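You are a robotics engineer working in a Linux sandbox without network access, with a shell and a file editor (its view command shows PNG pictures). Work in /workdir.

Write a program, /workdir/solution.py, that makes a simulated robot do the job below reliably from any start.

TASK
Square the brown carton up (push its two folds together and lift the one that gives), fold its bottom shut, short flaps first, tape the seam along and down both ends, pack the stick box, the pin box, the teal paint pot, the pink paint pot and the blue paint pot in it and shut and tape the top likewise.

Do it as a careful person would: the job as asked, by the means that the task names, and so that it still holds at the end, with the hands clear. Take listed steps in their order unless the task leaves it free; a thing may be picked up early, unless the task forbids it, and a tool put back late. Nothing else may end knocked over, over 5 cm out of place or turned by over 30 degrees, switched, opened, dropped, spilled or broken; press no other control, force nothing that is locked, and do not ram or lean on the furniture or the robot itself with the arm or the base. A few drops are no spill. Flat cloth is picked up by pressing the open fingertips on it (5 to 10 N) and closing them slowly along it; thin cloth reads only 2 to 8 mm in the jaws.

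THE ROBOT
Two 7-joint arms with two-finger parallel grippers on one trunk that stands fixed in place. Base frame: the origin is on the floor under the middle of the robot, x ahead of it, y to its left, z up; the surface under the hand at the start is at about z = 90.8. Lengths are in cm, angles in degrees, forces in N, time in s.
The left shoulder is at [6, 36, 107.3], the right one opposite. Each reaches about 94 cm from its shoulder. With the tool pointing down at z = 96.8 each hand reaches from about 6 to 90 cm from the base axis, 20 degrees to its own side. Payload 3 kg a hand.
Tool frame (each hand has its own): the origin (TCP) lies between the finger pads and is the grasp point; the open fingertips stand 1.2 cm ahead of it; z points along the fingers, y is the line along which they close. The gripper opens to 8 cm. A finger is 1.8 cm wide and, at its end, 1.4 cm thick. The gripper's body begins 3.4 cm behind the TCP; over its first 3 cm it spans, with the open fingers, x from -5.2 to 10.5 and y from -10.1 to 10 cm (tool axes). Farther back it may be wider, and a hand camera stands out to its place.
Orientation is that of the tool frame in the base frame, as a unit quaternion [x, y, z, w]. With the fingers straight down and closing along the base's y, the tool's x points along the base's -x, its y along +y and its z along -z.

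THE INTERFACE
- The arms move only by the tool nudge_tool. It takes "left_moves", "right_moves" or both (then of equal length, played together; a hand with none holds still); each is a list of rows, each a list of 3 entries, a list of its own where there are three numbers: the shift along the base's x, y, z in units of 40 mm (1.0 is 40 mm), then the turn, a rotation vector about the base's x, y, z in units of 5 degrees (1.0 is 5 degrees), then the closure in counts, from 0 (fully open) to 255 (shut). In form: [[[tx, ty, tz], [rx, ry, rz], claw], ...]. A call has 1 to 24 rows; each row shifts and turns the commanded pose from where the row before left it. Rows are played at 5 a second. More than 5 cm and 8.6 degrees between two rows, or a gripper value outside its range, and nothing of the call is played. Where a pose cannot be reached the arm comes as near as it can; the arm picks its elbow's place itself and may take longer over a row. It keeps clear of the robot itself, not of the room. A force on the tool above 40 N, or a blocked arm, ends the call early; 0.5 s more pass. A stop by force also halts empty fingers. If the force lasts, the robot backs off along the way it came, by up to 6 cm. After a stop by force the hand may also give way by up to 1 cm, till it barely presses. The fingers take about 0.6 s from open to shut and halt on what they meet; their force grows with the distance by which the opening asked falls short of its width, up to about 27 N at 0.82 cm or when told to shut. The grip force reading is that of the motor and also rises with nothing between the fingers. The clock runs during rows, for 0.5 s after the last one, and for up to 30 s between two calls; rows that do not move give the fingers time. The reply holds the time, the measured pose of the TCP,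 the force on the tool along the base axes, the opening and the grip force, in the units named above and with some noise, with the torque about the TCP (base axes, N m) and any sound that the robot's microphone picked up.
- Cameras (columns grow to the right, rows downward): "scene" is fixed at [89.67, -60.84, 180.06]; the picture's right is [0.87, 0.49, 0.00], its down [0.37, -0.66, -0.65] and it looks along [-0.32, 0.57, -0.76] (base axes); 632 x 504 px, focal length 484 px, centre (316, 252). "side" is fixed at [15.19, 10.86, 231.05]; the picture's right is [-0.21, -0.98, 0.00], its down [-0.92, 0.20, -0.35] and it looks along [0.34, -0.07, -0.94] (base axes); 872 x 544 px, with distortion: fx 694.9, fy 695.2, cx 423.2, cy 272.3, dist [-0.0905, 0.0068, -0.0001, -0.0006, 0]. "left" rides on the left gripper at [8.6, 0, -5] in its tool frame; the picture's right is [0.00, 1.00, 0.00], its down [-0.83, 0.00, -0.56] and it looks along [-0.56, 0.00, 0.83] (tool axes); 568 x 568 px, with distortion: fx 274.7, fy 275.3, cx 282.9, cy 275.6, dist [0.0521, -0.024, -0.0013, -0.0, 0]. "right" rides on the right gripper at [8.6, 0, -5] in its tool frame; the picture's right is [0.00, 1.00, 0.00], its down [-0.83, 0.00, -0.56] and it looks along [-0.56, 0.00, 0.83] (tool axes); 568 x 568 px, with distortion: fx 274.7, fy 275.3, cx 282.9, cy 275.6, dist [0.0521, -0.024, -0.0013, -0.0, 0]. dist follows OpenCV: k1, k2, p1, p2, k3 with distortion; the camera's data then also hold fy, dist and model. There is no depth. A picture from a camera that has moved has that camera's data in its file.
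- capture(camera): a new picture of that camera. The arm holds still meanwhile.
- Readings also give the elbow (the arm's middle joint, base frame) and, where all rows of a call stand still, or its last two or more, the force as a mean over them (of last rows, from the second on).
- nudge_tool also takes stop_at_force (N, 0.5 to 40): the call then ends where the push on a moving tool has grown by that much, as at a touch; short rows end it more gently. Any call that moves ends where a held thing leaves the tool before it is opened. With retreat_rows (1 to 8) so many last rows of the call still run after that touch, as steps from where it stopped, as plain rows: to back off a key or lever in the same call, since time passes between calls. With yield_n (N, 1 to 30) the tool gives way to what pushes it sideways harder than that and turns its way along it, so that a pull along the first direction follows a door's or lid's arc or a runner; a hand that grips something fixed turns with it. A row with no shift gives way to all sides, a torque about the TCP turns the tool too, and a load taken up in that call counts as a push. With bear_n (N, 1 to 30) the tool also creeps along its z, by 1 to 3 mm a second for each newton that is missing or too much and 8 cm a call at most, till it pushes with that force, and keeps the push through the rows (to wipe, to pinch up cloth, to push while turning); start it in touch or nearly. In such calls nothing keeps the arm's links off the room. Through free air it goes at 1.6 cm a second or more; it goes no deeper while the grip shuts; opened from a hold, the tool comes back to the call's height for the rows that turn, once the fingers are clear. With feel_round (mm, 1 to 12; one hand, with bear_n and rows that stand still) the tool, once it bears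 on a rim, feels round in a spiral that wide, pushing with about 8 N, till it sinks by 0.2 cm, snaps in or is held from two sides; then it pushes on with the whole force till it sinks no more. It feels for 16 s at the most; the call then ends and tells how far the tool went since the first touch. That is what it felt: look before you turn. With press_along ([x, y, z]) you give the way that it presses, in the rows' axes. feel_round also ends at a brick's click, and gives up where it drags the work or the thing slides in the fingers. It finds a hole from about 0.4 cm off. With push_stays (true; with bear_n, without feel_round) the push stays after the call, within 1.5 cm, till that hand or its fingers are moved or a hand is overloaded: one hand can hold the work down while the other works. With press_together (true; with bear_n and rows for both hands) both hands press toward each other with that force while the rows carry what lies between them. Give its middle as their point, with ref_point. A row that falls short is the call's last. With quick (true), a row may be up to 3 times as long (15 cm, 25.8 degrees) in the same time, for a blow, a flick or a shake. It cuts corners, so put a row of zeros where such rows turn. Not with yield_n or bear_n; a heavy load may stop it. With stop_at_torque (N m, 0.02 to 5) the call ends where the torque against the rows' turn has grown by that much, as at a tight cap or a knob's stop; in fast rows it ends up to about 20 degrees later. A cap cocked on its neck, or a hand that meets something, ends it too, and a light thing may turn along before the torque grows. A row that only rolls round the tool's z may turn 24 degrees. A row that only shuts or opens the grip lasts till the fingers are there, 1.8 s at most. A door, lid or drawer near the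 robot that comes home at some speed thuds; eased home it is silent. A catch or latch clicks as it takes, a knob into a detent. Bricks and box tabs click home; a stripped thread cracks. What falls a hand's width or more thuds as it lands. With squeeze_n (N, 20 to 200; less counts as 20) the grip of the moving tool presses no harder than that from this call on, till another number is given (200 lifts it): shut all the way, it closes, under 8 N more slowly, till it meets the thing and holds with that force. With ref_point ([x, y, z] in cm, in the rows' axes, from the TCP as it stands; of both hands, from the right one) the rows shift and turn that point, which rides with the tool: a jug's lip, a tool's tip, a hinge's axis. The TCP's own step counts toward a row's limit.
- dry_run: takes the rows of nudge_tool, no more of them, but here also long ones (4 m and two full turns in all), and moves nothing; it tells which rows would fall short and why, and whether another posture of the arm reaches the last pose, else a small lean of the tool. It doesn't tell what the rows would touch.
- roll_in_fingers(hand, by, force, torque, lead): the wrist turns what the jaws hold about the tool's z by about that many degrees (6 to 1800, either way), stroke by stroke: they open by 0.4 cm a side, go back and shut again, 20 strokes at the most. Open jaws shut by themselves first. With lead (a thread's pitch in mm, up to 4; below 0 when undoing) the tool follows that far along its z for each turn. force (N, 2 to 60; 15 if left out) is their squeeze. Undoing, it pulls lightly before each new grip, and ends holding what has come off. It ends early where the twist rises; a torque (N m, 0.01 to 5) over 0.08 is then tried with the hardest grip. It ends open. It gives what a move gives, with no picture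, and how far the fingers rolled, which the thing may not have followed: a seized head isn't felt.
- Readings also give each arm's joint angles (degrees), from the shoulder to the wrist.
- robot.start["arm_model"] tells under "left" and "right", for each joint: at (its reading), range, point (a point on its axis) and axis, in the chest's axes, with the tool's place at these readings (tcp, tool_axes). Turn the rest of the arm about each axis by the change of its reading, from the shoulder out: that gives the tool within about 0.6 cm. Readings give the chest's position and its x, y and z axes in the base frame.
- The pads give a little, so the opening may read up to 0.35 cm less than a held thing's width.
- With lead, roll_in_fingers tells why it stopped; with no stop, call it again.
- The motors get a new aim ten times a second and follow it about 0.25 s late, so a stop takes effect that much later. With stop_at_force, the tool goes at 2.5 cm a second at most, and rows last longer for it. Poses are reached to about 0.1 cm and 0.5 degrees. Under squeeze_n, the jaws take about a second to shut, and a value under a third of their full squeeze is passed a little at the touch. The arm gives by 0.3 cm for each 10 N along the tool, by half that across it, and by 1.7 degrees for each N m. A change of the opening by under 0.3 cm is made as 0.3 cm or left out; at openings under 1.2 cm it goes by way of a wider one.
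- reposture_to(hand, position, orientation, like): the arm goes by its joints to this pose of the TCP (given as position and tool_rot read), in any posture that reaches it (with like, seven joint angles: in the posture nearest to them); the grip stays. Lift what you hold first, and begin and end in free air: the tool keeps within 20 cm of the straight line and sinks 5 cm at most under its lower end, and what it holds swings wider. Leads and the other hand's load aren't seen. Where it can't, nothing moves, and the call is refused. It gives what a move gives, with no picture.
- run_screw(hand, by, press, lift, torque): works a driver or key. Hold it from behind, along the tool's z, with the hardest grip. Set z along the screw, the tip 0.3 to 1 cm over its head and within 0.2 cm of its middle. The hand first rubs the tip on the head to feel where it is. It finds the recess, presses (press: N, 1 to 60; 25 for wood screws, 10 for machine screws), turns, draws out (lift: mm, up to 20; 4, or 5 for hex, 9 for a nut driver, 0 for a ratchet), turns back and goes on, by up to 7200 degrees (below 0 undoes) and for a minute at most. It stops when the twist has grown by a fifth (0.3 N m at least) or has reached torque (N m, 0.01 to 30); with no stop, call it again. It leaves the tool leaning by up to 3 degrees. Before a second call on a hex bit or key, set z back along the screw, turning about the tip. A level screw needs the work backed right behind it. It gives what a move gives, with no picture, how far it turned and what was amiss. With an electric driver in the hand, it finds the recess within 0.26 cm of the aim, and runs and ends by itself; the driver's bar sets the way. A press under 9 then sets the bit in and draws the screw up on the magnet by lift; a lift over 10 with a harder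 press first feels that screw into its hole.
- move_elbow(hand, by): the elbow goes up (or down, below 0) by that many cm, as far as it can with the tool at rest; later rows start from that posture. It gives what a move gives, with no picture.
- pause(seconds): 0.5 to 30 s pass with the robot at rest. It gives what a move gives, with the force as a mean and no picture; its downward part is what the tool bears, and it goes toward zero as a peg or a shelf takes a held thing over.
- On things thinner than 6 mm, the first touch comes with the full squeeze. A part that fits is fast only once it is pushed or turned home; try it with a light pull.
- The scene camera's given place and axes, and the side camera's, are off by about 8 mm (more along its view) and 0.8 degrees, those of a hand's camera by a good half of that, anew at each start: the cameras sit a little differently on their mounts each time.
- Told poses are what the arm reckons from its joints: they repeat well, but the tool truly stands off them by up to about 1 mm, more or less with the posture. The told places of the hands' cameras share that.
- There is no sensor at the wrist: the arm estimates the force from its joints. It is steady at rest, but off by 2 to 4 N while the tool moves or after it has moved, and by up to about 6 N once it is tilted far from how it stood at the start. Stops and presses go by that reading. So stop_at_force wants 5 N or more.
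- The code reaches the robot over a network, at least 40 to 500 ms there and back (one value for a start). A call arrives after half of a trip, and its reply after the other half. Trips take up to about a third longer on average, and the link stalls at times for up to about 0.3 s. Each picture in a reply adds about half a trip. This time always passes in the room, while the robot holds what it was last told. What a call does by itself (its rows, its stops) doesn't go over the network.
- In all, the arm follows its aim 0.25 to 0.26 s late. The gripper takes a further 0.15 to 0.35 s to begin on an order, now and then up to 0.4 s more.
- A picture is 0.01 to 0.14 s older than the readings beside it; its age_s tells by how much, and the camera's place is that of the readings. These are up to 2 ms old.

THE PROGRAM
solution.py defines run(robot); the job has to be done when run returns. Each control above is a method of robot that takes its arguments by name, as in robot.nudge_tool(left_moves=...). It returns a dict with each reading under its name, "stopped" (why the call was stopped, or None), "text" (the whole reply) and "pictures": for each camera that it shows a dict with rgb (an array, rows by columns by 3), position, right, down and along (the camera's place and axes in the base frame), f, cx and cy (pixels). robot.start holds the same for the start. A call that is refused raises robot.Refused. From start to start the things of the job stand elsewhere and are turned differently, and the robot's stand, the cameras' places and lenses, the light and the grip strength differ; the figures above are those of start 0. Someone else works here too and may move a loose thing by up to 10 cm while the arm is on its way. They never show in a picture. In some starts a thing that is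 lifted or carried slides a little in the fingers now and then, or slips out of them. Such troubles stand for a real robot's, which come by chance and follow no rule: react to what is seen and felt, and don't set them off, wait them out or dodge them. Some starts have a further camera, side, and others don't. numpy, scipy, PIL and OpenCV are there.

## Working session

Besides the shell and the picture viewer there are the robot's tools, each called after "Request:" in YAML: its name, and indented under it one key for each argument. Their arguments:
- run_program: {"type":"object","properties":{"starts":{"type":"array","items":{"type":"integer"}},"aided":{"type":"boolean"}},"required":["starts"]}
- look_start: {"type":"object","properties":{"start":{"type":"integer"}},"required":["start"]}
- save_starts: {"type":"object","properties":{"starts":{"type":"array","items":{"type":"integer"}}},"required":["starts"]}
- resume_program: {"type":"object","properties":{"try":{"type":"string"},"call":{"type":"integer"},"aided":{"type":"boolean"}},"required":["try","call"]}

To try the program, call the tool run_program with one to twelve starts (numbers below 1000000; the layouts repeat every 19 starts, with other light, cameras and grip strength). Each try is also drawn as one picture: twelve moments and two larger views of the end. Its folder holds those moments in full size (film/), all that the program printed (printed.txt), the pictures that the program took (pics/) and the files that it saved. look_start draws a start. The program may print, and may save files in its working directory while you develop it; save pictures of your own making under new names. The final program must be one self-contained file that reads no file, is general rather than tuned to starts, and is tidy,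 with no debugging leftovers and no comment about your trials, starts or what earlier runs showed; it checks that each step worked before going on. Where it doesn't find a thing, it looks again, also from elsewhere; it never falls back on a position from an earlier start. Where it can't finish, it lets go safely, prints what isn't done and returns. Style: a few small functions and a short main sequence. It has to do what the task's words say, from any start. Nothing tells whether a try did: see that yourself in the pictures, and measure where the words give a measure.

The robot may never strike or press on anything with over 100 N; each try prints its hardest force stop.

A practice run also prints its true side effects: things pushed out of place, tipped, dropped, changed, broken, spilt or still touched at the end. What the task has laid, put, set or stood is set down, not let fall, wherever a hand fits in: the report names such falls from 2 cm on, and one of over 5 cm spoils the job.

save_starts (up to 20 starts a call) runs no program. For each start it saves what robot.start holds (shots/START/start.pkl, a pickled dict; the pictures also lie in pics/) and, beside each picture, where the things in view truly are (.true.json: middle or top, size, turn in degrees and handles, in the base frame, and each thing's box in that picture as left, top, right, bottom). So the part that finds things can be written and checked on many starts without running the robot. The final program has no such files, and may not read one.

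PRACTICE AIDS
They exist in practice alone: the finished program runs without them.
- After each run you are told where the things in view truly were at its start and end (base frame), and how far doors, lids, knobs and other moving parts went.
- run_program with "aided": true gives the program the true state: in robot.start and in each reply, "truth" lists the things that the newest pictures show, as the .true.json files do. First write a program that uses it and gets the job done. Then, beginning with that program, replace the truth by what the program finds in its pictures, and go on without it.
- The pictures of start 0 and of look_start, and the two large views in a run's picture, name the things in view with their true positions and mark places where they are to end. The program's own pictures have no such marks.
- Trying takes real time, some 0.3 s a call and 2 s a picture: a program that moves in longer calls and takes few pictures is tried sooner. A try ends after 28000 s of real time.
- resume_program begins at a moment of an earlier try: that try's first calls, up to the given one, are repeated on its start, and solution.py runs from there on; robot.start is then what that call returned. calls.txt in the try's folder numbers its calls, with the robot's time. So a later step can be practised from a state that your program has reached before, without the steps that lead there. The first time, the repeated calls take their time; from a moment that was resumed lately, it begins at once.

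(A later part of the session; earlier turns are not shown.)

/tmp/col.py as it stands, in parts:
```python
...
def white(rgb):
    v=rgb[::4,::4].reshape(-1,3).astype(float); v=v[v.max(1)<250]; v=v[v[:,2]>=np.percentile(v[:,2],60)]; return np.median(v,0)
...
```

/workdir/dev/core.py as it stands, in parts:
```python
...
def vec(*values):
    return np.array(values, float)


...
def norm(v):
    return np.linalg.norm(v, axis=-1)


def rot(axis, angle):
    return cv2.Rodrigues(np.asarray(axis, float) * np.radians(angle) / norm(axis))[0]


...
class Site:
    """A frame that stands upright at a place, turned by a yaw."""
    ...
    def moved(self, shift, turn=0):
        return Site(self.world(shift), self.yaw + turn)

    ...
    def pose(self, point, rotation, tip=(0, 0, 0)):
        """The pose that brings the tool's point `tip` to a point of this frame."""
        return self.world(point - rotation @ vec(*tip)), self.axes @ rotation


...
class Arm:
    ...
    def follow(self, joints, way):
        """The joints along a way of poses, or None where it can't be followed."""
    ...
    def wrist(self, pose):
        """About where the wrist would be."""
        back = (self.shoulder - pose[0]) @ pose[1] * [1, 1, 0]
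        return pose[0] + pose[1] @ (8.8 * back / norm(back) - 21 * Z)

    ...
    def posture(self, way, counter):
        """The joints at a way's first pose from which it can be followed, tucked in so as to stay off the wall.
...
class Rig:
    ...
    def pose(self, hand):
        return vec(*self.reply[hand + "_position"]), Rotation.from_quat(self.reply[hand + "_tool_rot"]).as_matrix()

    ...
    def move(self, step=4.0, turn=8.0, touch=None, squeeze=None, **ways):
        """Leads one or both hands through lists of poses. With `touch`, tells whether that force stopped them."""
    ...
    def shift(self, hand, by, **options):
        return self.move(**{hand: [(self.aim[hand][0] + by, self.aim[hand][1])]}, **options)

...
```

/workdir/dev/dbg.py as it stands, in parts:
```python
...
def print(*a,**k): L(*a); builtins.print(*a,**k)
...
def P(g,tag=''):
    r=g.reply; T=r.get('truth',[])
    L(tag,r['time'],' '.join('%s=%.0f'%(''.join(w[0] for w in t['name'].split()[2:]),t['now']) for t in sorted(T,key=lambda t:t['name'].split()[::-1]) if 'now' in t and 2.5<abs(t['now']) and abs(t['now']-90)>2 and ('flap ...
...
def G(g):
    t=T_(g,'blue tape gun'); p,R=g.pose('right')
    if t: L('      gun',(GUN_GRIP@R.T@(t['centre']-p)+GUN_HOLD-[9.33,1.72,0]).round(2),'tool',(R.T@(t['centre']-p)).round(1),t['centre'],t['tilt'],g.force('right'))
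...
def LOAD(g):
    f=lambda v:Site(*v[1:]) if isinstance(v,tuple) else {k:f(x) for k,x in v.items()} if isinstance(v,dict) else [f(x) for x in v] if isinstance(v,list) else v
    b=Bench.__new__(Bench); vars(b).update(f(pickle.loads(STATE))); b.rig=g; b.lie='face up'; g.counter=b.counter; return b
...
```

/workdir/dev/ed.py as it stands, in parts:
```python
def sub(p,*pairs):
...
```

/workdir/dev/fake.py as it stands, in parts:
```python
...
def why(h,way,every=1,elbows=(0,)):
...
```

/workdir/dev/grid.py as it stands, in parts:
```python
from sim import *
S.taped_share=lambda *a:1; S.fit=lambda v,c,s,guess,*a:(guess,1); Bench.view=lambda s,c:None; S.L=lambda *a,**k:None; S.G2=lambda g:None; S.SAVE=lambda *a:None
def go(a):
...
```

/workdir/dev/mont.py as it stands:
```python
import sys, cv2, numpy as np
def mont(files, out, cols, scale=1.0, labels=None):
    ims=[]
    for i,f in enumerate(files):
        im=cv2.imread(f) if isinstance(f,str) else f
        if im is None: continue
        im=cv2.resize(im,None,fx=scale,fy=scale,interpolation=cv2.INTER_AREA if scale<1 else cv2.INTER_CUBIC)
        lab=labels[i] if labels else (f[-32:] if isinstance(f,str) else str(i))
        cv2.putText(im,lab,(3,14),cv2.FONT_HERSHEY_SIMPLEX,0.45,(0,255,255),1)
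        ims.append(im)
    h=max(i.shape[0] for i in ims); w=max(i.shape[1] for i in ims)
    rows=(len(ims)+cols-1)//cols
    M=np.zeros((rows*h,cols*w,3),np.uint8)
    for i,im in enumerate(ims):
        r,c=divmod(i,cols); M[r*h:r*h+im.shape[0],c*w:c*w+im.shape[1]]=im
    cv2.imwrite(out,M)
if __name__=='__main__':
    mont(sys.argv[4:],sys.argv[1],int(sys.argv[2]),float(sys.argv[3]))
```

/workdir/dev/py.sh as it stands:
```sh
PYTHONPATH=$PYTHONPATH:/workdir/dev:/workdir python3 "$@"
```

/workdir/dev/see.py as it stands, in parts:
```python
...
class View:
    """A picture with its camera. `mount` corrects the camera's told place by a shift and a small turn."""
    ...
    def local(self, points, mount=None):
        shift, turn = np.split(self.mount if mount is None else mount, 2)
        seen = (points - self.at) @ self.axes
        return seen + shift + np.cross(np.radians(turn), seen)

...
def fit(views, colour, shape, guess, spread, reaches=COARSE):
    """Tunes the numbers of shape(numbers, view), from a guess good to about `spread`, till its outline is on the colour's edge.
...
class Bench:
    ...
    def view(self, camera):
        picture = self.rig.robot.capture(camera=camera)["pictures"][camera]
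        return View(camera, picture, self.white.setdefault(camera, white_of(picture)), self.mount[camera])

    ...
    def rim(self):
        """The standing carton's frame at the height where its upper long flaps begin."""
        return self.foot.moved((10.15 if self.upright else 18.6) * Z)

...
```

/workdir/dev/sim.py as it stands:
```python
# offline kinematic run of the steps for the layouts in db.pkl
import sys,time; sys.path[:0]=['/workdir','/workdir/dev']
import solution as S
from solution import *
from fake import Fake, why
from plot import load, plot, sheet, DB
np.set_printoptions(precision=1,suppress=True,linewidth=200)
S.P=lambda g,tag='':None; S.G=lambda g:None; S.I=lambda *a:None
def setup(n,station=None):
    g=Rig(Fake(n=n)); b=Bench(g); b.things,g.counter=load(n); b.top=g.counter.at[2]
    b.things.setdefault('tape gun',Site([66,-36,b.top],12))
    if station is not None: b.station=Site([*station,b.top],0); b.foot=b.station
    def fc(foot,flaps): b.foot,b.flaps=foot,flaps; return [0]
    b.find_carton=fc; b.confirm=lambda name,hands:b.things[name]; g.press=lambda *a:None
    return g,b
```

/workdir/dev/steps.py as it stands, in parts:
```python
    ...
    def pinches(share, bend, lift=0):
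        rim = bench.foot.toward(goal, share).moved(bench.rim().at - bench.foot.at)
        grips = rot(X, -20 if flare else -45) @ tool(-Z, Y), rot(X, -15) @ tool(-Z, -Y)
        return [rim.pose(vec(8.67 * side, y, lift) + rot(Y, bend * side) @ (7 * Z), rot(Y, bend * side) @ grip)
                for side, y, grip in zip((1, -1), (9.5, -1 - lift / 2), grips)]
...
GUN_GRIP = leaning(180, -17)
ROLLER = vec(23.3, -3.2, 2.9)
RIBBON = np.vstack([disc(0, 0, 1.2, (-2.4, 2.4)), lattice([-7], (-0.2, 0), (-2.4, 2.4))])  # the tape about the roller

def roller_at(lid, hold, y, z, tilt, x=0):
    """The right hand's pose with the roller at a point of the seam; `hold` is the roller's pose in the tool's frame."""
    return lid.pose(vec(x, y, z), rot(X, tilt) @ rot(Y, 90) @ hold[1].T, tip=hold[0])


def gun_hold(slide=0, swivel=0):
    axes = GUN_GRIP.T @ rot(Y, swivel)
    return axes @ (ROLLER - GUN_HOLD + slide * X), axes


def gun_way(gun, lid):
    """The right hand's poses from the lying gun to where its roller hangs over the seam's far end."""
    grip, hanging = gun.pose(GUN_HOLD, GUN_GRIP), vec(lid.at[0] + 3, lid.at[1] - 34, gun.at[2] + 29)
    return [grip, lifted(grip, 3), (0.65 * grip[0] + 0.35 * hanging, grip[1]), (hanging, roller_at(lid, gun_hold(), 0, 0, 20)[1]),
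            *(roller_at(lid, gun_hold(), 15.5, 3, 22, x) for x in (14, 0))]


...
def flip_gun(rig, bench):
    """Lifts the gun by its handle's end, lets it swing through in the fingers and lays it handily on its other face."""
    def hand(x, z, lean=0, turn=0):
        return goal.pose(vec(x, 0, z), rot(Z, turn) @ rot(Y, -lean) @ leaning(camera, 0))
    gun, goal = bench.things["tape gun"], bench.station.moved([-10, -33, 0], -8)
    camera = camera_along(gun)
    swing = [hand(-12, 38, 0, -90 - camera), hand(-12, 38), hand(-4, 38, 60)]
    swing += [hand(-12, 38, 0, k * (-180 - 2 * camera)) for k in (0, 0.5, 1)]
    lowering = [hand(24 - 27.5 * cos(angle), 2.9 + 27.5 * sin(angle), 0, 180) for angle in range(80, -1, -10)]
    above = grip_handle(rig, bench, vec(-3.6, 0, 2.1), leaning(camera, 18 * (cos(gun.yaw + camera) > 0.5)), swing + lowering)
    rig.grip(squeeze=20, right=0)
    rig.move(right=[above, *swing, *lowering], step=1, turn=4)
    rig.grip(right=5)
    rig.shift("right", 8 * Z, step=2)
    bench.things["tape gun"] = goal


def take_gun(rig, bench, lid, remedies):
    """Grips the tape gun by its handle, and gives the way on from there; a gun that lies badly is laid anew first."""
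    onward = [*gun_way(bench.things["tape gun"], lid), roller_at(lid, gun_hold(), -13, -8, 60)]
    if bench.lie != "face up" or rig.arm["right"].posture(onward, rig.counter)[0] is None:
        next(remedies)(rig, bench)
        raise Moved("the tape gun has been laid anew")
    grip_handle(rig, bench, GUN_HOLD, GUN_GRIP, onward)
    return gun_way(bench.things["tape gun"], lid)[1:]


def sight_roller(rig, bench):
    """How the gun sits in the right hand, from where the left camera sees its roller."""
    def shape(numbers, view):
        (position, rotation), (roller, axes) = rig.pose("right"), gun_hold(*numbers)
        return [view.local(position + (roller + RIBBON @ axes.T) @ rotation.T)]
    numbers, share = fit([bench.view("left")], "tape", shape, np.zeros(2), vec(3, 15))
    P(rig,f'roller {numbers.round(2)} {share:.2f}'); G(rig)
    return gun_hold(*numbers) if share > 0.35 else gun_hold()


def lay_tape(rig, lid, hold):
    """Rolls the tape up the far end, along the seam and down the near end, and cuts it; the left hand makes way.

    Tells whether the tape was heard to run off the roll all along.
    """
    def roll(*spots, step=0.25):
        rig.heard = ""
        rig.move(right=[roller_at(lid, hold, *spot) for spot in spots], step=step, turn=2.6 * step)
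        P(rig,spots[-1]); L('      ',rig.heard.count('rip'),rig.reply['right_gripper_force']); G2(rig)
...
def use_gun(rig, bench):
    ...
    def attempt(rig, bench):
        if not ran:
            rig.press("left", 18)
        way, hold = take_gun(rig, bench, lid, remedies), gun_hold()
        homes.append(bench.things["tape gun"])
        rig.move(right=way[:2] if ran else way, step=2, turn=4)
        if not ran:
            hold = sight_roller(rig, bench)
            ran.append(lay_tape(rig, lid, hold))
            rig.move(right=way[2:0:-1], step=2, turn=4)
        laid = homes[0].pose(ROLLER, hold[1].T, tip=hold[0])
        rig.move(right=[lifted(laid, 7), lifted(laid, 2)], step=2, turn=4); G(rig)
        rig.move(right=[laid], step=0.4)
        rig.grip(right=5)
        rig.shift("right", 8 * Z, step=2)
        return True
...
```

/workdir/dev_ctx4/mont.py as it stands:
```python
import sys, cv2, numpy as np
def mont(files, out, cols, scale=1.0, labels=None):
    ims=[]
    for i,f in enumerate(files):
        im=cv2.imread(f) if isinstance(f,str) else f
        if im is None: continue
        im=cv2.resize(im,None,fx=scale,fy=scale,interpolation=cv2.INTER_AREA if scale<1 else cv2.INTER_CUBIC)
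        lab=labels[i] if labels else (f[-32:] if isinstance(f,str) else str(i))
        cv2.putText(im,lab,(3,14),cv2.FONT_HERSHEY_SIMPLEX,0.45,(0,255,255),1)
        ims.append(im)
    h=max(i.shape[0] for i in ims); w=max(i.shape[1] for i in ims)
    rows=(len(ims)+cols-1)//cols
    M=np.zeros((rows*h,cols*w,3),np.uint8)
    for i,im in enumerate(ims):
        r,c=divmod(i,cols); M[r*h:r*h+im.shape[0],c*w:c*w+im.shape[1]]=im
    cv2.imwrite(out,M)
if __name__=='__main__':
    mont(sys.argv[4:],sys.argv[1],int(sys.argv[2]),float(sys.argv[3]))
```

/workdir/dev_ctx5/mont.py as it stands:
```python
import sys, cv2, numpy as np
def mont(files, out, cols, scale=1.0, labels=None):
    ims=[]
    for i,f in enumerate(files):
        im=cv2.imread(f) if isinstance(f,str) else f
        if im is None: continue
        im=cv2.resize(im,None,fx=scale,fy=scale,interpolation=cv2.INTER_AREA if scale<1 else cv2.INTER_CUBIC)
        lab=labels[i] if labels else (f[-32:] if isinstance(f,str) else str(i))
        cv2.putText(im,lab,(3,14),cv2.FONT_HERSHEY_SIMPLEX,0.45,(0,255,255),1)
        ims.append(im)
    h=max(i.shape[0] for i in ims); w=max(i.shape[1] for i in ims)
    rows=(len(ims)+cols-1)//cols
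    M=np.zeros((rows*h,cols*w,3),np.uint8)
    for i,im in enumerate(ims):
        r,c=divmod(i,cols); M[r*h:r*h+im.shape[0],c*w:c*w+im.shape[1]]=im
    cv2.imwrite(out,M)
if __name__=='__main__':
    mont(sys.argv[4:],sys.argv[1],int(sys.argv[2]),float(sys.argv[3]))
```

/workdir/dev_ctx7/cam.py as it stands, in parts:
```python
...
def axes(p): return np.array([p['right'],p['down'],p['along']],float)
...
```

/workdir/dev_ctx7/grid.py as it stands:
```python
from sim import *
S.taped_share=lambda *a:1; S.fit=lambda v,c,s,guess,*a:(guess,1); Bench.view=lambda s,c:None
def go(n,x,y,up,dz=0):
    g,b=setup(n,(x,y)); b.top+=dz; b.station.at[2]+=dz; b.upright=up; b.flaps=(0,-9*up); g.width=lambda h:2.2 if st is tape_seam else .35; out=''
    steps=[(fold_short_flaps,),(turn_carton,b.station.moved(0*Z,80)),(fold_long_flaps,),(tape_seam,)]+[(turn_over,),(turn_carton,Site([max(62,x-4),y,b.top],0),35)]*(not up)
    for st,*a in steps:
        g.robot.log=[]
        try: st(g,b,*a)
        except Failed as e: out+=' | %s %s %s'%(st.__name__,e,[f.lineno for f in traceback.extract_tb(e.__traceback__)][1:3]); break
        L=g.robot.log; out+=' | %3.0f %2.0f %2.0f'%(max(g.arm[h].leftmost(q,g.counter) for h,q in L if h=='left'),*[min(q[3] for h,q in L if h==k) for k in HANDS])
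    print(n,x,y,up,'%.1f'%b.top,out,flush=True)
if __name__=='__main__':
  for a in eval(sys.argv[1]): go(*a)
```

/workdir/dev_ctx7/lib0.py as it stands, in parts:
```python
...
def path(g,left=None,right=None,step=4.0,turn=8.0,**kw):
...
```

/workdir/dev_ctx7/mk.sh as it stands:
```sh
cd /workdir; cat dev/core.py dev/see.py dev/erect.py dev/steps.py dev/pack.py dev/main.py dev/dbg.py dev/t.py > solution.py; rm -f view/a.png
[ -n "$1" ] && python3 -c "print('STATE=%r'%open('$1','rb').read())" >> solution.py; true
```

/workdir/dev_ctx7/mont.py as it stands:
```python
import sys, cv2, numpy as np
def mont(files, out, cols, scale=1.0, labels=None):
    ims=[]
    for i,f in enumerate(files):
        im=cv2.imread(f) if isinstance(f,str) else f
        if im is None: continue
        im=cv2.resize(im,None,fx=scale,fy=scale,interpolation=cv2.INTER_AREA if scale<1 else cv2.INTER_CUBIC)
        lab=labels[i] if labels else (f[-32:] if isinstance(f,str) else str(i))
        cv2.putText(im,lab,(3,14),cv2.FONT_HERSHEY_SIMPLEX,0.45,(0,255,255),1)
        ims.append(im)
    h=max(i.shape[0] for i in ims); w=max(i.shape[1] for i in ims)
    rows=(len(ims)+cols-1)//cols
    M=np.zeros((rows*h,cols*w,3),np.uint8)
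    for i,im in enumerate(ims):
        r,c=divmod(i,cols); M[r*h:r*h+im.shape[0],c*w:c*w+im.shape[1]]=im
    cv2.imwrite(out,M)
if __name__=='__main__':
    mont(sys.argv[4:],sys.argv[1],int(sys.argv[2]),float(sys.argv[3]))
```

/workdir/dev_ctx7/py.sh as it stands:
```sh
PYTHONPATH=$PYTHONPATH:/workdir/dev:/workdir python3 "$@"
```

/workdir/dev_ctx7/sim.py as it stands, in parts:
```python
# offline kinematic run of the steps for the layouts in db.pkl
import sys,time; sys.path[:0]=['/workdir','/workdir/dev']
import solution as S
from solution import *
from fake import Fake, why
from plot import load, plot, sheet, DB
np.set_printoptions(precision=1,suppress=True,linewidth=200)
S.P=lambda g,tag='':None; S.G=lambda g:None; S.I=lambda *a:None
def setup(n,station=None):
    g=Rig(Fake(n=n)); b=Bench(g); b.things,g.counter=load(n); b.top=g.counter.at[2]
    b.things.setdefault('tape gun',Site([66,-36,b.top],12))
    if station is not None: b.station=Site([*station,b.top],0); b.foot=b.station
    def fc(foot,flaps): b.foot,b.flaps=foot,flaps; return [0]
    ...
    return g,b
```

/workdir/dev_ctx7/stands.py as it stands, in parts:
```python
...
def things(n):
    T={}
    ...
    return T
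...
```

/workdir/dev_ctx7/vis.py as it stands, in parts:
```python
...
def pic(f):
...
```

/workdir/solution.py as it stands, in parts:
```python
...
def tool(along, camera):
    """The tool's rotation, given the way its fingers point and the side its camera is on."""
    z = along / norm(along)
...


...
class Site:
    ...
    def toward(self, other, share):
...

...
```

```bash
cd /workdir && grep -n "fold_shut1" -A 45 runs/080_start50/log.txt | cut -c1-200; grep -h "felt" runs/080*/log.txt | cut -c1-40
```

```text
156:== fold_shut1 985.7
157-  see tape gun [ 74.9 -46.3   7.4] 0.66 err [-0.22 -0.13]
158-roller [ 0.88 -0.74] 0.76 1009.1  [-0.2, -0.7, 17.2] [4.1, -0.5, -1.7] 7.85 2.24  l[-0.03, -0.22, 1.07]
159-(15.5, -4.3, 13) 1012.6  [3.7, -1.8, 15.3] [-1.3, 2.6, 39.4] 7.85 2.21  l[-0.04, -0.21, 1.07] r[-0.41, -0.04, 2.77]
160-       0 34.1
161-(11.5, -0.8, 22) 1022.4  [-0.2, -0.3, 16.7] [6.8, -0.3, -3.5] 7.89 2.21  l[-0.03, -0.22, 1.07]
162-       0 34.5
163-(10.9, 1.6, 22) 1026.0  [0.2, -0.3, 16.7] [5.7, -0.6, -1.8] 7.89 2.21  l[-0.03, -0.21, 1.07]
164-       0 34.1
165-lid 100.39 1032.6  [-0.1, -0.1, 17.1] [9.0, -0.6, 0.0] 7.89 2.21  l[-0.03, -0.21, 1.07]
166-(5.8, 0.7, 8) 1037.6  [-0.5, -0.5, 16.9] [12.4, -0.3, -3.3] 7.89 2.67  l[-0.04, -0.22, 1.06]
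167-       0 33.9
168-(15.5, -4.3, 13) 1040.8  [1.3, -1.1, 16.3] [2.0, 0.8, 14.9] 7.89 2.9  l[-0.04, -0.21, 1.07] r[-0.08, -0.01, 1.37]
169-       0 34.1
170-(11.5, -0.8, 22) 1050.7  [0.3, -0.5, 16.9] [7.9, -0.4, -3.0] 7.89 2.24  l[-0.04, -0.21, 1.07]
171-       0 34.3
172-(10.9, 1.6, 22) 1054.3  [0.1, -0.5, 16.9] [7.6, -0.6, -2.2] 7.89 2.21  l[-0.04, -0.21, 1.07]
173-       0 33.7
174-lid 98.74 1060.8  [-0.5, -0.2, 16.7] [8.5, -1.1, 1.3] 7.89 2.21  l[-0.04, -0.21, 1.07]
175-(5.8, 0.7, 8) 1065.9  [-0.9, -0.1, 17.1] [13.8, 0.1, 0.5] 7.89 2.71  l[-0.04, -0.22, 1.06]
176-       0 34.1
177-(15.5, -4.3, 13) 1069.2  [2.2, -1.5, 15.5] [3.0, 1.8, 13.9] 7.89 3.14  l[-0.04, -0.21, 1.07] r[-0.03, -0.05, 1.32]
178-       0 34.1
179-(11.5, -0.8, 22) 1079.1  [0.3, -0.6, 16.3] [4.0, 0.6, 1.7] 7.89 2.41  l[-0.04, -0.21, 1.07]
180-       0 34.3
181-(10.9, 1.6, 22) 1082.8  [-0.2, -0.3, 17.1] [9.9, 0.5, 1.5] 7.89 2.21  l[-0.04, -0.21, 1.07]
182-       0 33.7
183-lid 96.76 1089.3  [0.6, -0.6, 16.6] [6.5, 1.0, 10.2] 7.89 2.28  l[-0.05, -0.21, 1.07] r[0.07, -0.07, 0.88]
184-(5.8, 0.7, 8) 1094.4  [-0.7, -0.2, 16.8] [11.9, 0.6, 3.3] 7.89 2.77  l[-0.05, -0.21, 1.07] r[0.31, -0.2, 0.62]
185-       0 33.7
186-(15.5, 6, 22, 14) 1098.4  [0.5, -0.3, 16.5] [3.1, 0.4, -3.2] 7.89 2.21  l[-0.05, -0.21, 1.07]
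187-       0 33.8
188-  see standing [68.5 -3.7 78.1 91.6 84.2 87.5] 0.71 true [68.6 -3.8] 259.0 88.3
189-  see tape gun [ 82.  -45.6   9. ] 0.75 err [6.92 0.57]
190-Looking again: the tape gun has been moved.
191-  see tape gun [ 81.9 -45.7   8.1] 0.99 err [6.85 0.46]
192-  see standing [68.5 -3.8 78.3 91.2 83.8 87.5] 0.71 true [68.6 -3.8] 259.0 88.3
193-  see tape gun [ 81.8 -45.4   6.8] 0.72 err [-0.39  0.22]
194-roller [ 0.34 -0.18] 0.87 1177.7  [-2.0, 1.1, 18.0] [2.7, -0.2, -4.0] 7.89 2.21  l[0.05, -0.06, 0.96]
195-      gun [0.3  0.01 2.8 ] tool [-5.   1.7  1.6] [83.2, -6.7, 120.1] 90 [ 2.7 -0.2 -4. ]
196-(15.5, -4.3, 13) 1180.9  [-2.6, 2.2, 18.2] [4.6, 1.3, -2.4] 7.89 2.21  l[0.05, -0.06, 0.96]
197-       0 33.7
198-      handle [ 0.26 -0.05  2.74] pry 0.5 swivel 1.9 91 -10.0
199-(11.5, -0.8, 22) 1191.0  [-2.2, 1.7, 18.0] [11.5, -0.6, -3.3] 7.89 2.28 rip l[0.05, -0.06, 0.96]
200-       2 34.4
201-      handle [ 0.33 -0.2   2.72] pry 3.3 swivel 1.7 90 -11.0
felt 90.88 (90.98) at [55. 21. 92.] 38.5
felt 90.64 (90.84) at [56. 17. 92.] 43.0
felt 91.81 (92.06) at [59. -7. 93.] 45.4
felt 91.21 (91.42) at [53. 33. 93.] 41.5
felt 91.88 (92.19) at [57. 24. 93.] 40.3
felt 91.66 (91.98) at [58. 37. 93.] 43.9
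felt 91.52 (91.74) at [56. 28. 93.] 47.2
felt 90.10 (90.28) at [ 60. -20.  92.] 4
felt 91.97 (91.56) at [57. 22. 93.] 49.1
felt 91.90 (92.03) at [66. 18. 93.] 39.2
```

```bash
cd /workdir && grep -n "capture" runs/080_start50/calls.txt | tail -22; ls runs/080_start50/pics | tail -44 | tr '\n' ' '; ls runs/080_start50/film; sed -n 148,158p runs/080_start50/log.txt | cut -c1-200
```

```text
378:378 862.5 s capture
379:379 862.6 s capture
391:391 896.8 s capture
392:392 897.0 s capture
405:405 927.7 s capture
406:406 927.9 s capture
432:432 985.8 s capture
433:433 986.0 s capture
436:436 990.0 s capture
442:442 1009.3 s capture
493:493 1124.6 s capture
494:494 1124.8 s capture
502:502 1138.0 s capture
508:508 1148.4 s capture
510:510 1150.6 s capture
513:513 1153.4 s capture
514:514 1153.6 s capture
517:517 1158.0 s capture
523:523 1177.8 s capture
556:556 1278.4 s capture
557:557 1278.6 s capture
558:558 1279.0 s capture
428_left.json 428_left.png 429_right.json 429_right.png 442_left.json 442_left.png 443_right.json 443_right.png 457_left.json 457_left.png 458_right.json 458_right.png 485_left.json 485_left.png 486_right.json 486_right.png 489_right.json 489_right.png 495_left.json 495_left.png 548_left.json 548_left.png 549_right.json 549_right.png 558_right.json 558_right.png 564_right.json 564_right.png 566_right.json 566_right.png 569_left.json 569_left.png 570_right.json 570_right.png 573_right.json 573_right.png 579_left.json 579_left.png 614_left.json 614_left.png 615_right.json 615_right.png 616_scene.json 616_scene.png 00_0s.png
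01_45s.png
02_100s.png
03_149s.png
04_215s.png
05_306s.png
06_482s.png
07_664s.png
08_820s.png
09_965s.png
10_1195s.png
11_1279s.png
== turned1 927.5
held 942.3 btf=-7 ftf=-6 ltf=93 rtf=93 (66.9, -12.6, 97.1, 170.0, 90) [0.5, 2.9, 4.5] [0.1, -3.3, -1.2] 7.99 0.33 
45 946.9 btf=-7 ftf=44 ltf=93 rtf=93 rw=88 (66.8, -12.3, 97.1, 169.0, 90) [0.6, 3.1, 3.8] [-2.3, -4.5, -1.5] 7.99 0.33 
61 951.7 btf=-7 ftf=60 rw=88 (67.0, -12.3, 97.1, 169.0, 90) [-0.2, 0.8, 0.7] [2.0, -1.9, 0.9] 7.99 0.33 
88 958.6 btf=83 ftf=60 (66.9, -12.4, 97.1, 169.0, 90) [1.8, 6.1, 8.1] [0.7, -4.7, -0.4] 7.95 0.33 
astride 966.6 btf=59 ftf=61 (66.9, -12.3, 97.1, 169.0, 90) [0.6, 4.1, 8.0] [2.7, -1.9, -0.6] 7.99 0.33 
down 979.0  (66.9, -12.3, 97.1, 169.0, 90) [0.5, -0.5, 17.5] [1.8, -0.6, -1.6] 7.85 1.22  l[-0.04, -0.19, 1.09]
  see standing [68.5 -3.9 78.7 91.  88.6 87.8] 0.70 true [68.6 -3.8] 259.0 88.3
== fold_shut1 985.7
  see tape gun [ 74.9 -46.3   7.4] 0.66 err [-0.22 -0.13]
roller [ 0.88 -0.74] 0.76 1009.1  [-0.2, -0.7, 17.2] [4.1, -0.5, -1.7] 7.85 2.24  l[-0.03, -0.22, 1.07]
```

```bash
cd /workdir && d=runs/080_start50/pics; python3 dev/mont.py view/a.png 3 0.9 $d/489_right.png $d/495_left.png $d/579_left.png; sed -n 436,446p runs/080_start50/calls.txt | cut -c1-200; grep -n "roller\|gun " runs/080_start50/log.txt | head -12 | cut -c1-170
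```

```text
436 990.0 s capture
437 994.7 s nudge_tool
438 996.7 s nudge_tool
439 1002.1 s nudge_tool
440 1007.5 s nudge_tool
441 1009.1 s nudge_tool
442 1009.3 s capture
443 1012.6 s nudge_tool
444 1018.0 s nudge_tool
445 1022.4 s nudge_tool
446 1026.0 s nudge_tool
9:  see tape gun [ 75.2 -46.1   8.4] 0.92 err [-0.33 -0.24]
17:  see tape gun [ 75.2 -46.1   8.4] 0.92 err [-0.32 -0.24]
54:  see tape gun [ 75.1 -45.7   7. ] 0.71 err [-0.43  0.19]
55:roller [ 0.33 -0.31] 0.87 365.4 rw=88 [0.5, 0.2, 17.8] [1.9, -0.1, -3.8] 7.85 2.21  l[-0.06, 0.0, 1.08]
56:      gun [0.4  0.03 2.83] tool [-5.1  1.7  1.6] [82.4, -7.0, 128.4] 90 [ 1.9 -0.1 -3.8]
82:      gun [ 0.66 -0.01  2.83] tool [-5.3  1.7  1.7] [84.1, -43.2, 96.9] 0 [ 0.8 -0.1 -3.4]
157:  see tape gun [ 74.9 -46.3   7.4] 0.66 err [-0.22 -0.13]
158:roller [ 0.88 -0.74] 0.76 1009.1  [-0.2, -0.7, 17.2] [4.1, -0.5, -1.7] 7.85 2.24  l[-0.03, -0.22, 1.07]
189:  see tape gun [ 82.  -45.6   9. ] 0.75 err [6.92 0.57]
190:Looking again: the tape gun has been moved.
191:  see tape gun [ 81.9 -45.7   8.1] 0.99 err [6.85 0.46]
193:  see tape gun [ 81.8 -45.4   6.8] 0.72 err [-0.39  0.22]
```

View /workdir/view/a.png

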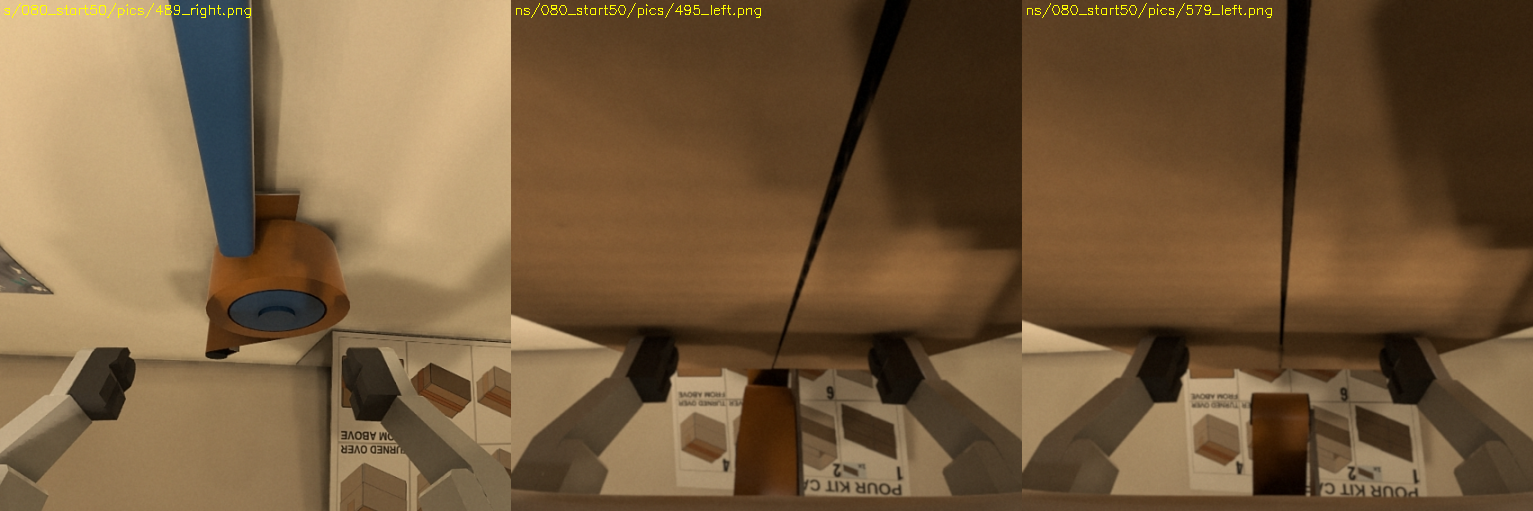

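```bash
cd /workdir && cat > /tmp/m.py <<'E'
from sim import *
g,b=setup(9,(68,4)); b.top=92.3; b.upright=True
b.foot=Site([69,4.7,b.top],77); lid=b.rim().moved(0.35*Z,-180); gun=b.things['tape gun']; print(gun.at,gun.yaw)
way=[*gun_way(gun,lid),roller_at(lid,gun_hold(),-13,-8,60)]
why('right',way,elbows=(0,-20))
E
sh dev/py.sh /tmp/m.py
```

```text
[ 75.3 -25.8  90.3] 13.0
seed 0 0 -45 [ 8 35  0 93  2 33 -6]
   1 [ 8 32  0 93  2 37 -6] elbow [ 29 -32 129] wrist [ 65 -27 113]
   2 [ 7 23  0 98  2 41 -7] elbow [ 26 -33 132] wrist [ 62 -28 119]
   3 [-13  11   4 102  78  74  47] elbow [ 20 -38 136] wrist [ 58 -44 128]
   4 [ 0 18 12 88 77 56 57] elbow [ 23 -34 134] wrist [ 62 -26 131]
   5 [11 33 14 68 70 44 67] elbow [ 29 -29 129] wrist [ 65 -13 130]
   fails at 6 [11 33 14 68 70 44 67]
seed -20 0 -45 [ 25  37 -20  93  21  35 -17]
   1 [ 26  34 -21  92  20  38 -16] elbow [ 29 -27 128] wrist [ 65 -25 113]
   2 [ 28  25 -23  97  17  42 -15] elbow [ 25 -29 132] wrist [ 62 -27 119]
   3 [  8  12 -19 102  82  78  46] elbow [ 20 -36 136] wrist [ 58 -44 128]
   4 [ 19  18 -12  88  84  61  56] elbow [ 23 -31 134] wrist [ 62 -26 131]
   5 [26 32 -9 68 83 51 65] elbow [ 28 -26 129] wrist [ 65 -13 130]
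   fails at 6 [26 32 -9 68 83 51 65]
```

```bash
cd /workdir && cat > /tmp/m.py <<'E'
from sim import *
for x,y,yaw,up,tilt in ((69,4.7,77,1,68),(68,4,80,1,68),(68,4,80,1,60),(69,4.7,77,0,68),(66,-4,80,1,68)):
    g,b=setup(9,(68,4)); b.top=92.3; b.upright=up
    b.foot=Site([x,y,b.top],yaw); lid=b.rim().moved(0.35*Z,-180); gun=b.things['tape gun']; a=g.arm['right']
    way=[*gun_way(gun,lid)]+[roller_at(lid,gun_hold(),*s) for s in ((15.5,12.3,22),(15.5,-4.3,13),(5.8,.7,8),(0,.6,25),(-8,.3,47),(-15,0,60),(-12.45,-4.4,tilt),(-24,3,20,10))]
    q=a.posture(way[:2],g.counter)[0]; print(x,y,yaw,up)
    for i in range(1,len(way)):
        t=a.follow(q,way[i-1:i+1])
        if t is None: print('  fails',i,norm(a.wrist(way[i])-a.shoulder)); break
        q=t[-1]
        if i>5: print('  ',i,q.astype(int),'%.1f'%norm(a.wrist(way[i])-a.shoulder))
print(a.low,a.high)
E
sh dev/py.sh /tmp/m.py
```

```text
69 4.7 77 1
   6 [13 34 11 54 62 49 81] 69.0
   7 [10 42 14 62 70 47 72] 67.4
   8 [ 9 25 16 81 74 45 75] 62.3
   9 [ 10   8  22 105  92  34  45] 52.3
   10 [ 15  -6  28 124 129  26  -1] 41.3
   11 [ 16 -14  36 134 156  27 -33] 36.2
  fails 12 36.768080106621184
68 4 80 1
   6 [12 34 11 55 63 52 80] 68.9
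   7 [10 41 13 63 70 51 71] 67.3
   8 [ 9 24 16 82 74 49 74] 62.0
   9 [  9   6  21 107  91  38  45] 51.4
   10 [ 14 -10  27 129 124  31   2] 39.4
   11 [ 16 -19  35 140 149  31 -24] 33.6
   12 [ 11 -12  39 143 157  42 -45] 34.0
   13 [ 28 -36  10 146  96  37  57] 31.3
68 4 80 1
   6 [12 34 11 55 63 52 80] 68.9
   7 [10 41 13 63 70 51 71] 67.3
   8 [ 9 24 16 82 74 49 74] 62.0
   9 [  9   6  21 107  91  38  45] 51.4
   10 [ 14 -10  27 129 124  31   2] 39.4
   11 [ 16 -19  35 140 149  31 -24] 33.6
   12 [ 13 -12  35 140 150  37 -31] 34.4
   13 [ 27 -36  11 146  96  37  57] 31.3
69 4.7 77 0
  fails 6 72.75595214155302
66 -4 80 1
   6 [ 4 22 11 71 69 57 72] 65.3
   7 [ 2 31 12 77 74 56 64] 63.5
   8 [ 2 16 14 93 77 56 69] 58.0
   9 [  4  -3  17 118  92  48  43] 46.7
   10 [ 10 -23  23 142 118  41   9] 33.1
   11 [ 15 -36  32 154 139  39 -10] 26.0
   12 [  8 -28  38 158 150  49 -32] 26.2
   13 [ 23 -50   4 155  86  46  62] 26.8
[-160.  -95. -160.   28. -160.  -29. -205.] [160.  95. 160. 170. 160. 175. 115.]
```

```bash
cd /workdir && cat > /tmp/e.py <<'E'
from ed import sub
sub('steps',"*(roller_at(lid, gun_hold(), 15.5, 3, 22, x) for x in (14, 0))]","*(roller_at(lid, gun_hold(), 12.3, 9.4, 22, x) for x in (14, 0))]",
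"roller_at(lid, gun_hold(), -13, -8, 60)]","*(roller_at(lid, gun_hold(), *spot) for spot in ((6, 0, 8), (-12.5, -4.4, 64)))]",
('def sight_roller','def lay_tape'),'''def sight_roller(rig, bench, lid):
    """Lowers the roller into the left camera's view, and gives how far the gun has slid and swivelled in the right hand."""
    def shape(numbers, view):
        (position, rotation), (roller, axes) = rig.pose("right"), gun_hold(*numbers)
        return [view.local(position + (roller + RIBBON @ axes.T) @ rotation.T)]
    slip = np.zeros(2)
    for z in (9.4, 6.2, 3):
        if slip[0] < MOST_SLIDE:
            rig.move(right=[roller_at(lid, gun_hold(*slip), 17 - z / 2, z, 22)] * 2, step=1.5)
            numbers, share = fit([bench.view("left")], "tape", shape, slip + [z - 3, 0], vec(3, 15))
            P(rig,f'roller {numbers.round(2)} {share:.2f}'); G(rig)
            slip = numbers if share > 0.5 else slip
    return slip


''',
"            hold = sight_roller(rig, bench)\n            ran.append(lay_tape(rig, lid, hold))\n            rig.move(right=way[2:0:-1], step=2, turn=4)\n",
'''            slip = sight_roller(rig, bench, lid)
            hold = gun_hold(*slip)
            if slip[0] < MOST_SLIDE:
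                ran.append(lay_tape(rig, lid, hold))
            rig.move(right=way[2 if ran else 3:0:-1], step=2, turn=4)
''',
'''        rig.shift("right", 8 * Z, step=2)
        return True
''','''        rig.shift("right", 8 * Z, step=2)
        return bool(ran)
''',
"ROLLER = vec(23.3, -3.2, 2.9)\n","MOST_SLIDE = 2.5  # a gun that has slid farther in the fingers is laid down and gripped anew\nROLLER = vec(23.3, -3.2, 2.9)\n")
E
cat dev/ed.py dev/vis.py; sh dev/py.sh /tmp/e.py; sh dev/mk.sh; grep -h "^roller" runs/07*/log.txt runs/080*/log.txt | cut -d']' -f1,2 | cut -c7-28 | tr '\n' ' '
sh dev/py.sh dev/grid.py "[(9,x,y,up,dz,yaw) for x in (68,) for y in (-4,4) for up in (0,1) for dz,yaw in ((1,3),(1,-3))]"
```

```text
def sub(p,*pairs):
    p='/workdir/dev/'+p+'.py'; s=open(p).read()
    for a,b in zip(pairs[::2],pairs[1::2]):
        if isinstance(a,tuple):
            assert s.count(a[0])==1,(p,a[0],s.count(a[0])); i=s.index(a[0]); j=s.index(a[1],i+1) if a[1] else len(s); s=s[:i]+b+s[j:]
        else:
            assert s.count(a)==1,(p,a,s.count(a)); s=s.replace(a,b)
    open(p,'w').write(s)
import sys,pickle,time,json; sys.path[:0]=['/workdir','/workdir/dev']
from solution import *
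from mont import mont
np.set_printoptions(precision=2,suppress=True,linewidth=200)
def draw(v,rgb,colour,parts,size=520,pad=15):
    w,nm=outline(v,parts); px=v.pixels(w@np.vstack(parts)); g=edge_gaps(v,v.likeness(colour),parts,.3)(parts)
    if not len(px): return None
    lo=np.maximum(px.min(0)-pad,0).astype(int); hi=(px.max(0)+pad).astype(int); k=size/max(hi-lo)
    im=cv2.resize(np.clip(rgb[lo[1]:hi[1],lo[0]:hi[0],::-1]*(200/np.percentile(rgb[...,1],90)),0,255).astype(np.uint8),None,fx=k,fy=k,interpolation=cv2.INTER_CUBIC)
    for p,e in zip(px,g): cv2.circle(im,tuple(((p-lo+.5)*k).astype(int)),1,(0,255,0) if abs(e)<1.2 else (0,0,255) if abs(e)>50 else (255,0,0) if e<0 else (255,0,255),-1)
    return im
def pic(f):
    f=f.replace('.png',''); p={k:np.array(v) if isinstance(v,list) else v for k,v in json.load(open(f+'.json')).items()}; p['rgb']=cv2.imread(f+'.png')[:,:,::-1].copy(); return p
 [ 0.11 -0.42  0.65] 0  [ 0.04 -0.23  2.17] 0  [-0.16  0.    2.95] 0  [ 0.01 -0.27  0.38] 0  [-0.06  0.15  0.17] 0  [ 0.17 -2.09  3.85] 0  [0.23 0.02 1.52] 0.80  [-0.12  0.15 -1.3 ] 0  [-0.34  0.05 -1.68] 0  [-0.31 -0.05 -0.27] 0  [-0.56  0.04 -1.36] 0  [ 0.19 -1.33  1.47] 0  [ 0.26 -1.5   1.87] 0  [ 0.03 -1.1   2.68] 0  [-0.01 -1.22  1.85] 0  [ 0.25 -0.32 -1.35] 0  [ 0.07 -1.51  4.14] 0  [-0.07 -1.92  3.78] 0  [0.16 3.38] 0.64 309.  [0.04 5.41] 0.84 985.  [0.26 0.99] 0.89 288.  [-0.48  1.  ] 0.94 36  [-0.54  0.59] 0.94 98  [ 0.03 -0.21] 0.85 44  [ 0.11 -0.41] 0.88 11  [ 0.   -0.52] 0.89 30  [ 0.03 -0.36] 0.84 10  [ 0.16 -0.06] 0.79 32  [ 0.13 -0.43] 0.79 95  [0.5 8.1] 0.75 362.1   [ 0.54 -0.32] 0.78 11  [0.16 4.06] 0.65 298.  [0.1  4.05] 0.72 963.  [ 0.07 -0.11] 0.61 29  [ 0.   -0.29] 0.63 10  [ 0.33 -0.31] 0.87 36  [ 0.88 -0.74] 0.76 10  [ 0.34 -0.18] 0.87 11 9 68 -4 0 1 -3  |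 -20 62 77 | turn_carton the left hand can't reach [ 60.   6. 118.] [840, 248, 260]
9 68 -4 0 1 3  | -21 73 66 | -21 46 70 | -21 40 91 | tape_seam too many attempts [1080, 1060, 657]
9 68 -4 1 1 3  | -23 86 90 | -21 77 82 | -21 66 91 | tape_seam too many attempts [1080, 1060, 657]
9 68 -4 1 1 -3  | -22 86 91 | -21 68 82 | -22 61 91 | tape_seam too many attempts [1080, 1060, 657]
9 68 4 0 1 3  | -19 77 62 | -18 54 43 | -19 61 86 | tape_seam too many attempts [1080, 1060, 657]
9 68 4 0 1 -3  | -17 66 73 | turn_carton the left hand can't reach [ 60.  14. 118.] [840, 248, 260]
9 68 4 1 1 3  | -21 91 86 | -18 82 71 | -19 78 86 | tape_seam too many attempts [1080, 1060, 657]
9 68 4 1 1 -3  | -20 90 86 | -18 73 71 | -19 74 86 | tape_seam too many attempts [1080, 1060, 657]
```

```bash
cd /workdir && cat > /tmp/e.py <<'E'
from ed import sub
sub('steps',"def pinches(share, bend, lift=0):","def pinches(share, bend, away=0):",
"vec(8.67 * side, y, lift) + rot(Y, bend","vec(8.67 * side, y, 0) + away * back + rot(Y, bend",
"for side, y, grip in zip((1, -1), (9.5, -1 - lift / 2), grips)]","for side, y, back, grip in zip((1, -1), (9.5, -1), (vec(0, 6, 4.5), vec(0, -4, 8)), grips)]",
"[pinches(0, 0, 8)]","[pinches(0, 0, 1)]","[pinches(1, 0, 7)]","[pinches(1, 0, 1)]")
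E
sh dev/py.sh /tmp/e.py; sh dev/mk.sh; sed -i 's/(guess,1); Bench/(guess*0,1); Bench/' dev/grid.py
sh dev/py.sh dev/grid.py "[(n,x,y,up,dz,yaw) for n,x in ((9,68),(6,66)) for y in (-4,4) for up in (0,1) for dz,yaw in ((1,3),(-1.3,-3))]"
cat > /tmp/m.py <<'E'
from vis import *
import glob,re,solution as S
for d in sorted(glob.glob('runs/071*')+glob.glob('runs/080*')):
    fs=sorted(glob.glob(d+'/pics/*.png')); out=[]
    for tag in ('fold_shut0','fold_shut1'):
        if not os.path.exists(f'{d}/{tag}.pkl'): continue
        S.STATE=open(f'{d}/{tag}.pkl','rb').read(); g=type('g',(),{})(); b=LOAD(g); lid=b.rim().moved(.35*Z,-180)
        ps=[p for p in (pic(f) for f in fs if 'left' in f) if norm(lid.local(p['position'])-[0,-11,10])<5]
        for p in ps[:2]:
            v=View('left',p,b.white['left'],b.mount['left']); o=[]
            for z in (9.4,6.2,3) if p is ps[0] else (3,):
                pos,R=roller_at(lid,gun_hold(),17-z/2,z,22)
                def shape(n,v):
                    r,ax=gun_hold(*n); return [v.local(pos+(r+RIBBON@ax.T)@R.T)]
                n,sh=fit([v],'tape',shape,vec(z-3,0),vec(3,15)); o.append('%.2f'%sh)
            out.append(' '.join(o))
    print(d[5:],' | '.join(out))
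E
sh dev/py.sh /tmp/m.py
```

```text
9 68 -4 0 1 3  | -21 73 66 | -20 62 70 | -21 40 91 | -19 75 53 | -18 81 91 | -21 64 83
9 68 -4 0 -1.3 -3  | -19 68 81 | -20 49 73 | -22 41 96 | -19 70 66 | -19 73 96 | -20 69 88
9 68 -4 1 -1.3 -3  | -22 90 96 | turn_carton the arm was stopped: left out of reach [847, 226, 222]
9 68 -4 1 1 3  | -23 86 90 | -19 85 83 | -21 66 91 | -19 83 64
9 68 4 0 1 3  | -19 77 62 | -16 64 43 | -19 61 86 | -16 81 33 | -15 82 86 | -19 69 69
9 68 4 0 -1.3 -3  | -17 72 78 | -17 53 49 | -19 62 91 | -16 75 56 | -15 73 91 | -18 74 75
9 68 4 1 1 3  | -21 91 86 | -16 87 71 | -19 78 86 | -16 87 53
6 66 -4 0 1 3  |  -5 79 73 |  -2 69 76 |  -6 53 95 |  -4 80 63 |  -4 87 95 |  -2 71 88
9 68 4 1 -1.3 -3  | -19 93 91 | -17 80 75 | -19 78 91 | tape_seam the right hand can't reach [ 87. -26. 109.] [1080, 1060, 644, 1044]
6 66 -4 0 -1.3 -3  |  -2 75 87 |  -3 59 79 |  -5 54 100 |  -3 76 73 |  -4 79 100 |  -1 76 93
6 66 -4 1 1 3  |  -6 91 95 |  -4 90 88 |  -7 72 95 |  -3 88 71
6 66 -4 1 -1.3 -3  |  -4 95 100 |   0 83 91 |  -5 72 100 |  -3 82 80
6 66 4 0 1 3  |  -4 82 70 |   0 71 54 |  -4 68 91 |  -0 86 52 |   3 88 91 |  -1 76 76
6 66 4 0 -1.3 -3  |  -3 78 84 |  -1 61 58 |  -5 68 95 |  -1 80 65 |   2 80 95 |  -3 80 81
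6 66 4 1 1 3  |  -5 95 91 |  -0 91 77 |  -7 83 91 |  -0 91 62
Looking again: the tape gun has been laid anew.
6 66 4 1 -1.3 -3  |  -3 98 95 |  -1 84 81 |  -6 83 95 | tape_seam the arm was stopped: right out of reach [1080, 1060, 648, 637]
071_start105 0.00 0.00 0.00 | 0.00 | 0.00 0.00 0.00 | 0.15
071_start106 0.32 0.37 0.14 | 0.21 | 0.00 0.00 0.00 | 0.11
071_start108 0.00 0.00 0.20 | 0.12 | 0.04 0.06 0.08 | 0.12
071_start109 0.00 0.00 0.00 | 0.00 | 0.15 0.19 0.14 | 0.33
071_start110 0.00 0.00 0.00 | 0.00 | 0.12 0.10 0.12 | 0.16
071_start111 0.00 0.00 0.00 | 0.00 | 0.02 0.02 0.02 | 0.09
071_start112 0.00 0.00 0.00 | 0.00 | 0.06 0.06 0.03 | 0.14
071_start113 0.00 0.00 0.00
071_start115 0.00 0.00 0.00 | 0.00 | 0.03 0.02 0.02 | 0.28
080_start114 0.00 0.00 0.00
080_start116 0.00 0.00 0.00 | 0.00 | 0.00 0.00 0.00 | 0.00
080_start117 0.00 0.00 0.00 | 0.00 | 0.00 0.00 0.00 | 0.10
080_start120 0.00 0.00 0.00 | 0.00 | 0.05 0.03 0.05 | 0.16
080_start121 0.00 0.23 0.24 | 0.21 | 0.00 0.00 0.02 | 0.14
080_start123 
080_start126 0.00 0.00 0.00 | 0.00 | 0.02 0.06 0.02 | 0.10
080_start132 0.00 0.00 0.00 | 0.00 | 0.08 0.08 0.07 | 0.09
080_start34 0.16 0.17 0.17 | 0.09 | 0.05 0.05 0.05 | 0.27
080_start50 0.00 0.00 0.00 | 0.15 | 0.02 0.00 0.00 | 0.18
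```

```bash
cd /workdir && cat > /tmp/e.py <<'E'
from ed import sub
sub('steps',"def turn_carton(",'''def taping_site(bench):
    """The station with the seam turned toward the robot, so that the right wrist can follow it."""
    return bench.station.moved(0 * Z, 82 + bench.station.at[1] / 2)


def turn_carton(''')
sub('main',"bench.station.moved(0 * Z, 80)","taping_site(bench)")
sub('pack',"bench.station.moved(0 * Z, 80)","taping_site(bench)")
sub('grid',"b.station.moved(0*Z,80)","taping_site(b)")
E
sh dev/py.sh /tmp/e.py; sh dev/mk.sh; sed -n 847p solution.py
cat > /tmp/m2.py <<'E'
from sim import *
g,b=setup(9,(68,-4)); b.top=90; 
def pinches(foot,goal,share,away):
    rim = foot.toward(goal, share).moved(10.15*Z)
    return rim.pose(vec(8.67, 9.5, 7)+away*vec(0,6,4.5), rot(X, -45) @ tool(-Z, Y))
foot=Site([65.5,-4.7,90],-3); goal=Site([68,-4,90],80)
why('left',[pinches(foot,goal,0,1)]+[pinches(foot,goal,k,0) for k in np.linspace(0,1,5)]+[pinches(foot,goal,1,1)])
E
sh dev/py.sh /tmp/m2.py
cat > /tmp/m3.py <<'E'
from vis import *
import glob,solution as S
d='runs/080_start50'; S.STATE=open(f'{d}/fold_shut1.pkl','rb').read(); g=type('g',(),{})(); b=LOAD(g); lid=b.rim().moved(.35*Z,-180)
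for f in ('485','495','579'): print(lid.local(pic(f'{d}/pics/{f}_left.png')['position']))
E
sh dev/py.sh /tmp/m3.py
```

```text
    rig.both(way[1:2], step=1.5)
seed 0 0 -45 [ 10  29   0  77  47  72 -97]
   1 [ 14  33   1  78  48  65 -96] elbow [ 29  29 129] wrist [ 66  18 122]
   2 [ 18  19   0 101  55  43 -90] elbow [ 23  30 134] wrist [ 58  18 121]
   3 [ 23  10   0 116  59  21 -77] elbow [ 18  30 136] wrist [ 50  15 120]
   4 [ 35   5  -4 129  39   0 -39] elbow [ 15  30 137] wrist [ 44  13 116]
   5 [113  15 -87 134 -16   2  39] elbow [ 10  24 137] wrist [ 41  15 116]
   6 [ 158   19 -128  142  -11    8   34] elbow [  2  27 138] wrist [ 35  15 121]
[  0.65 -11.18   2.49]
[  0.65 -11.18   2.5 ]
[ -0.09 -10.83   2.55]
```

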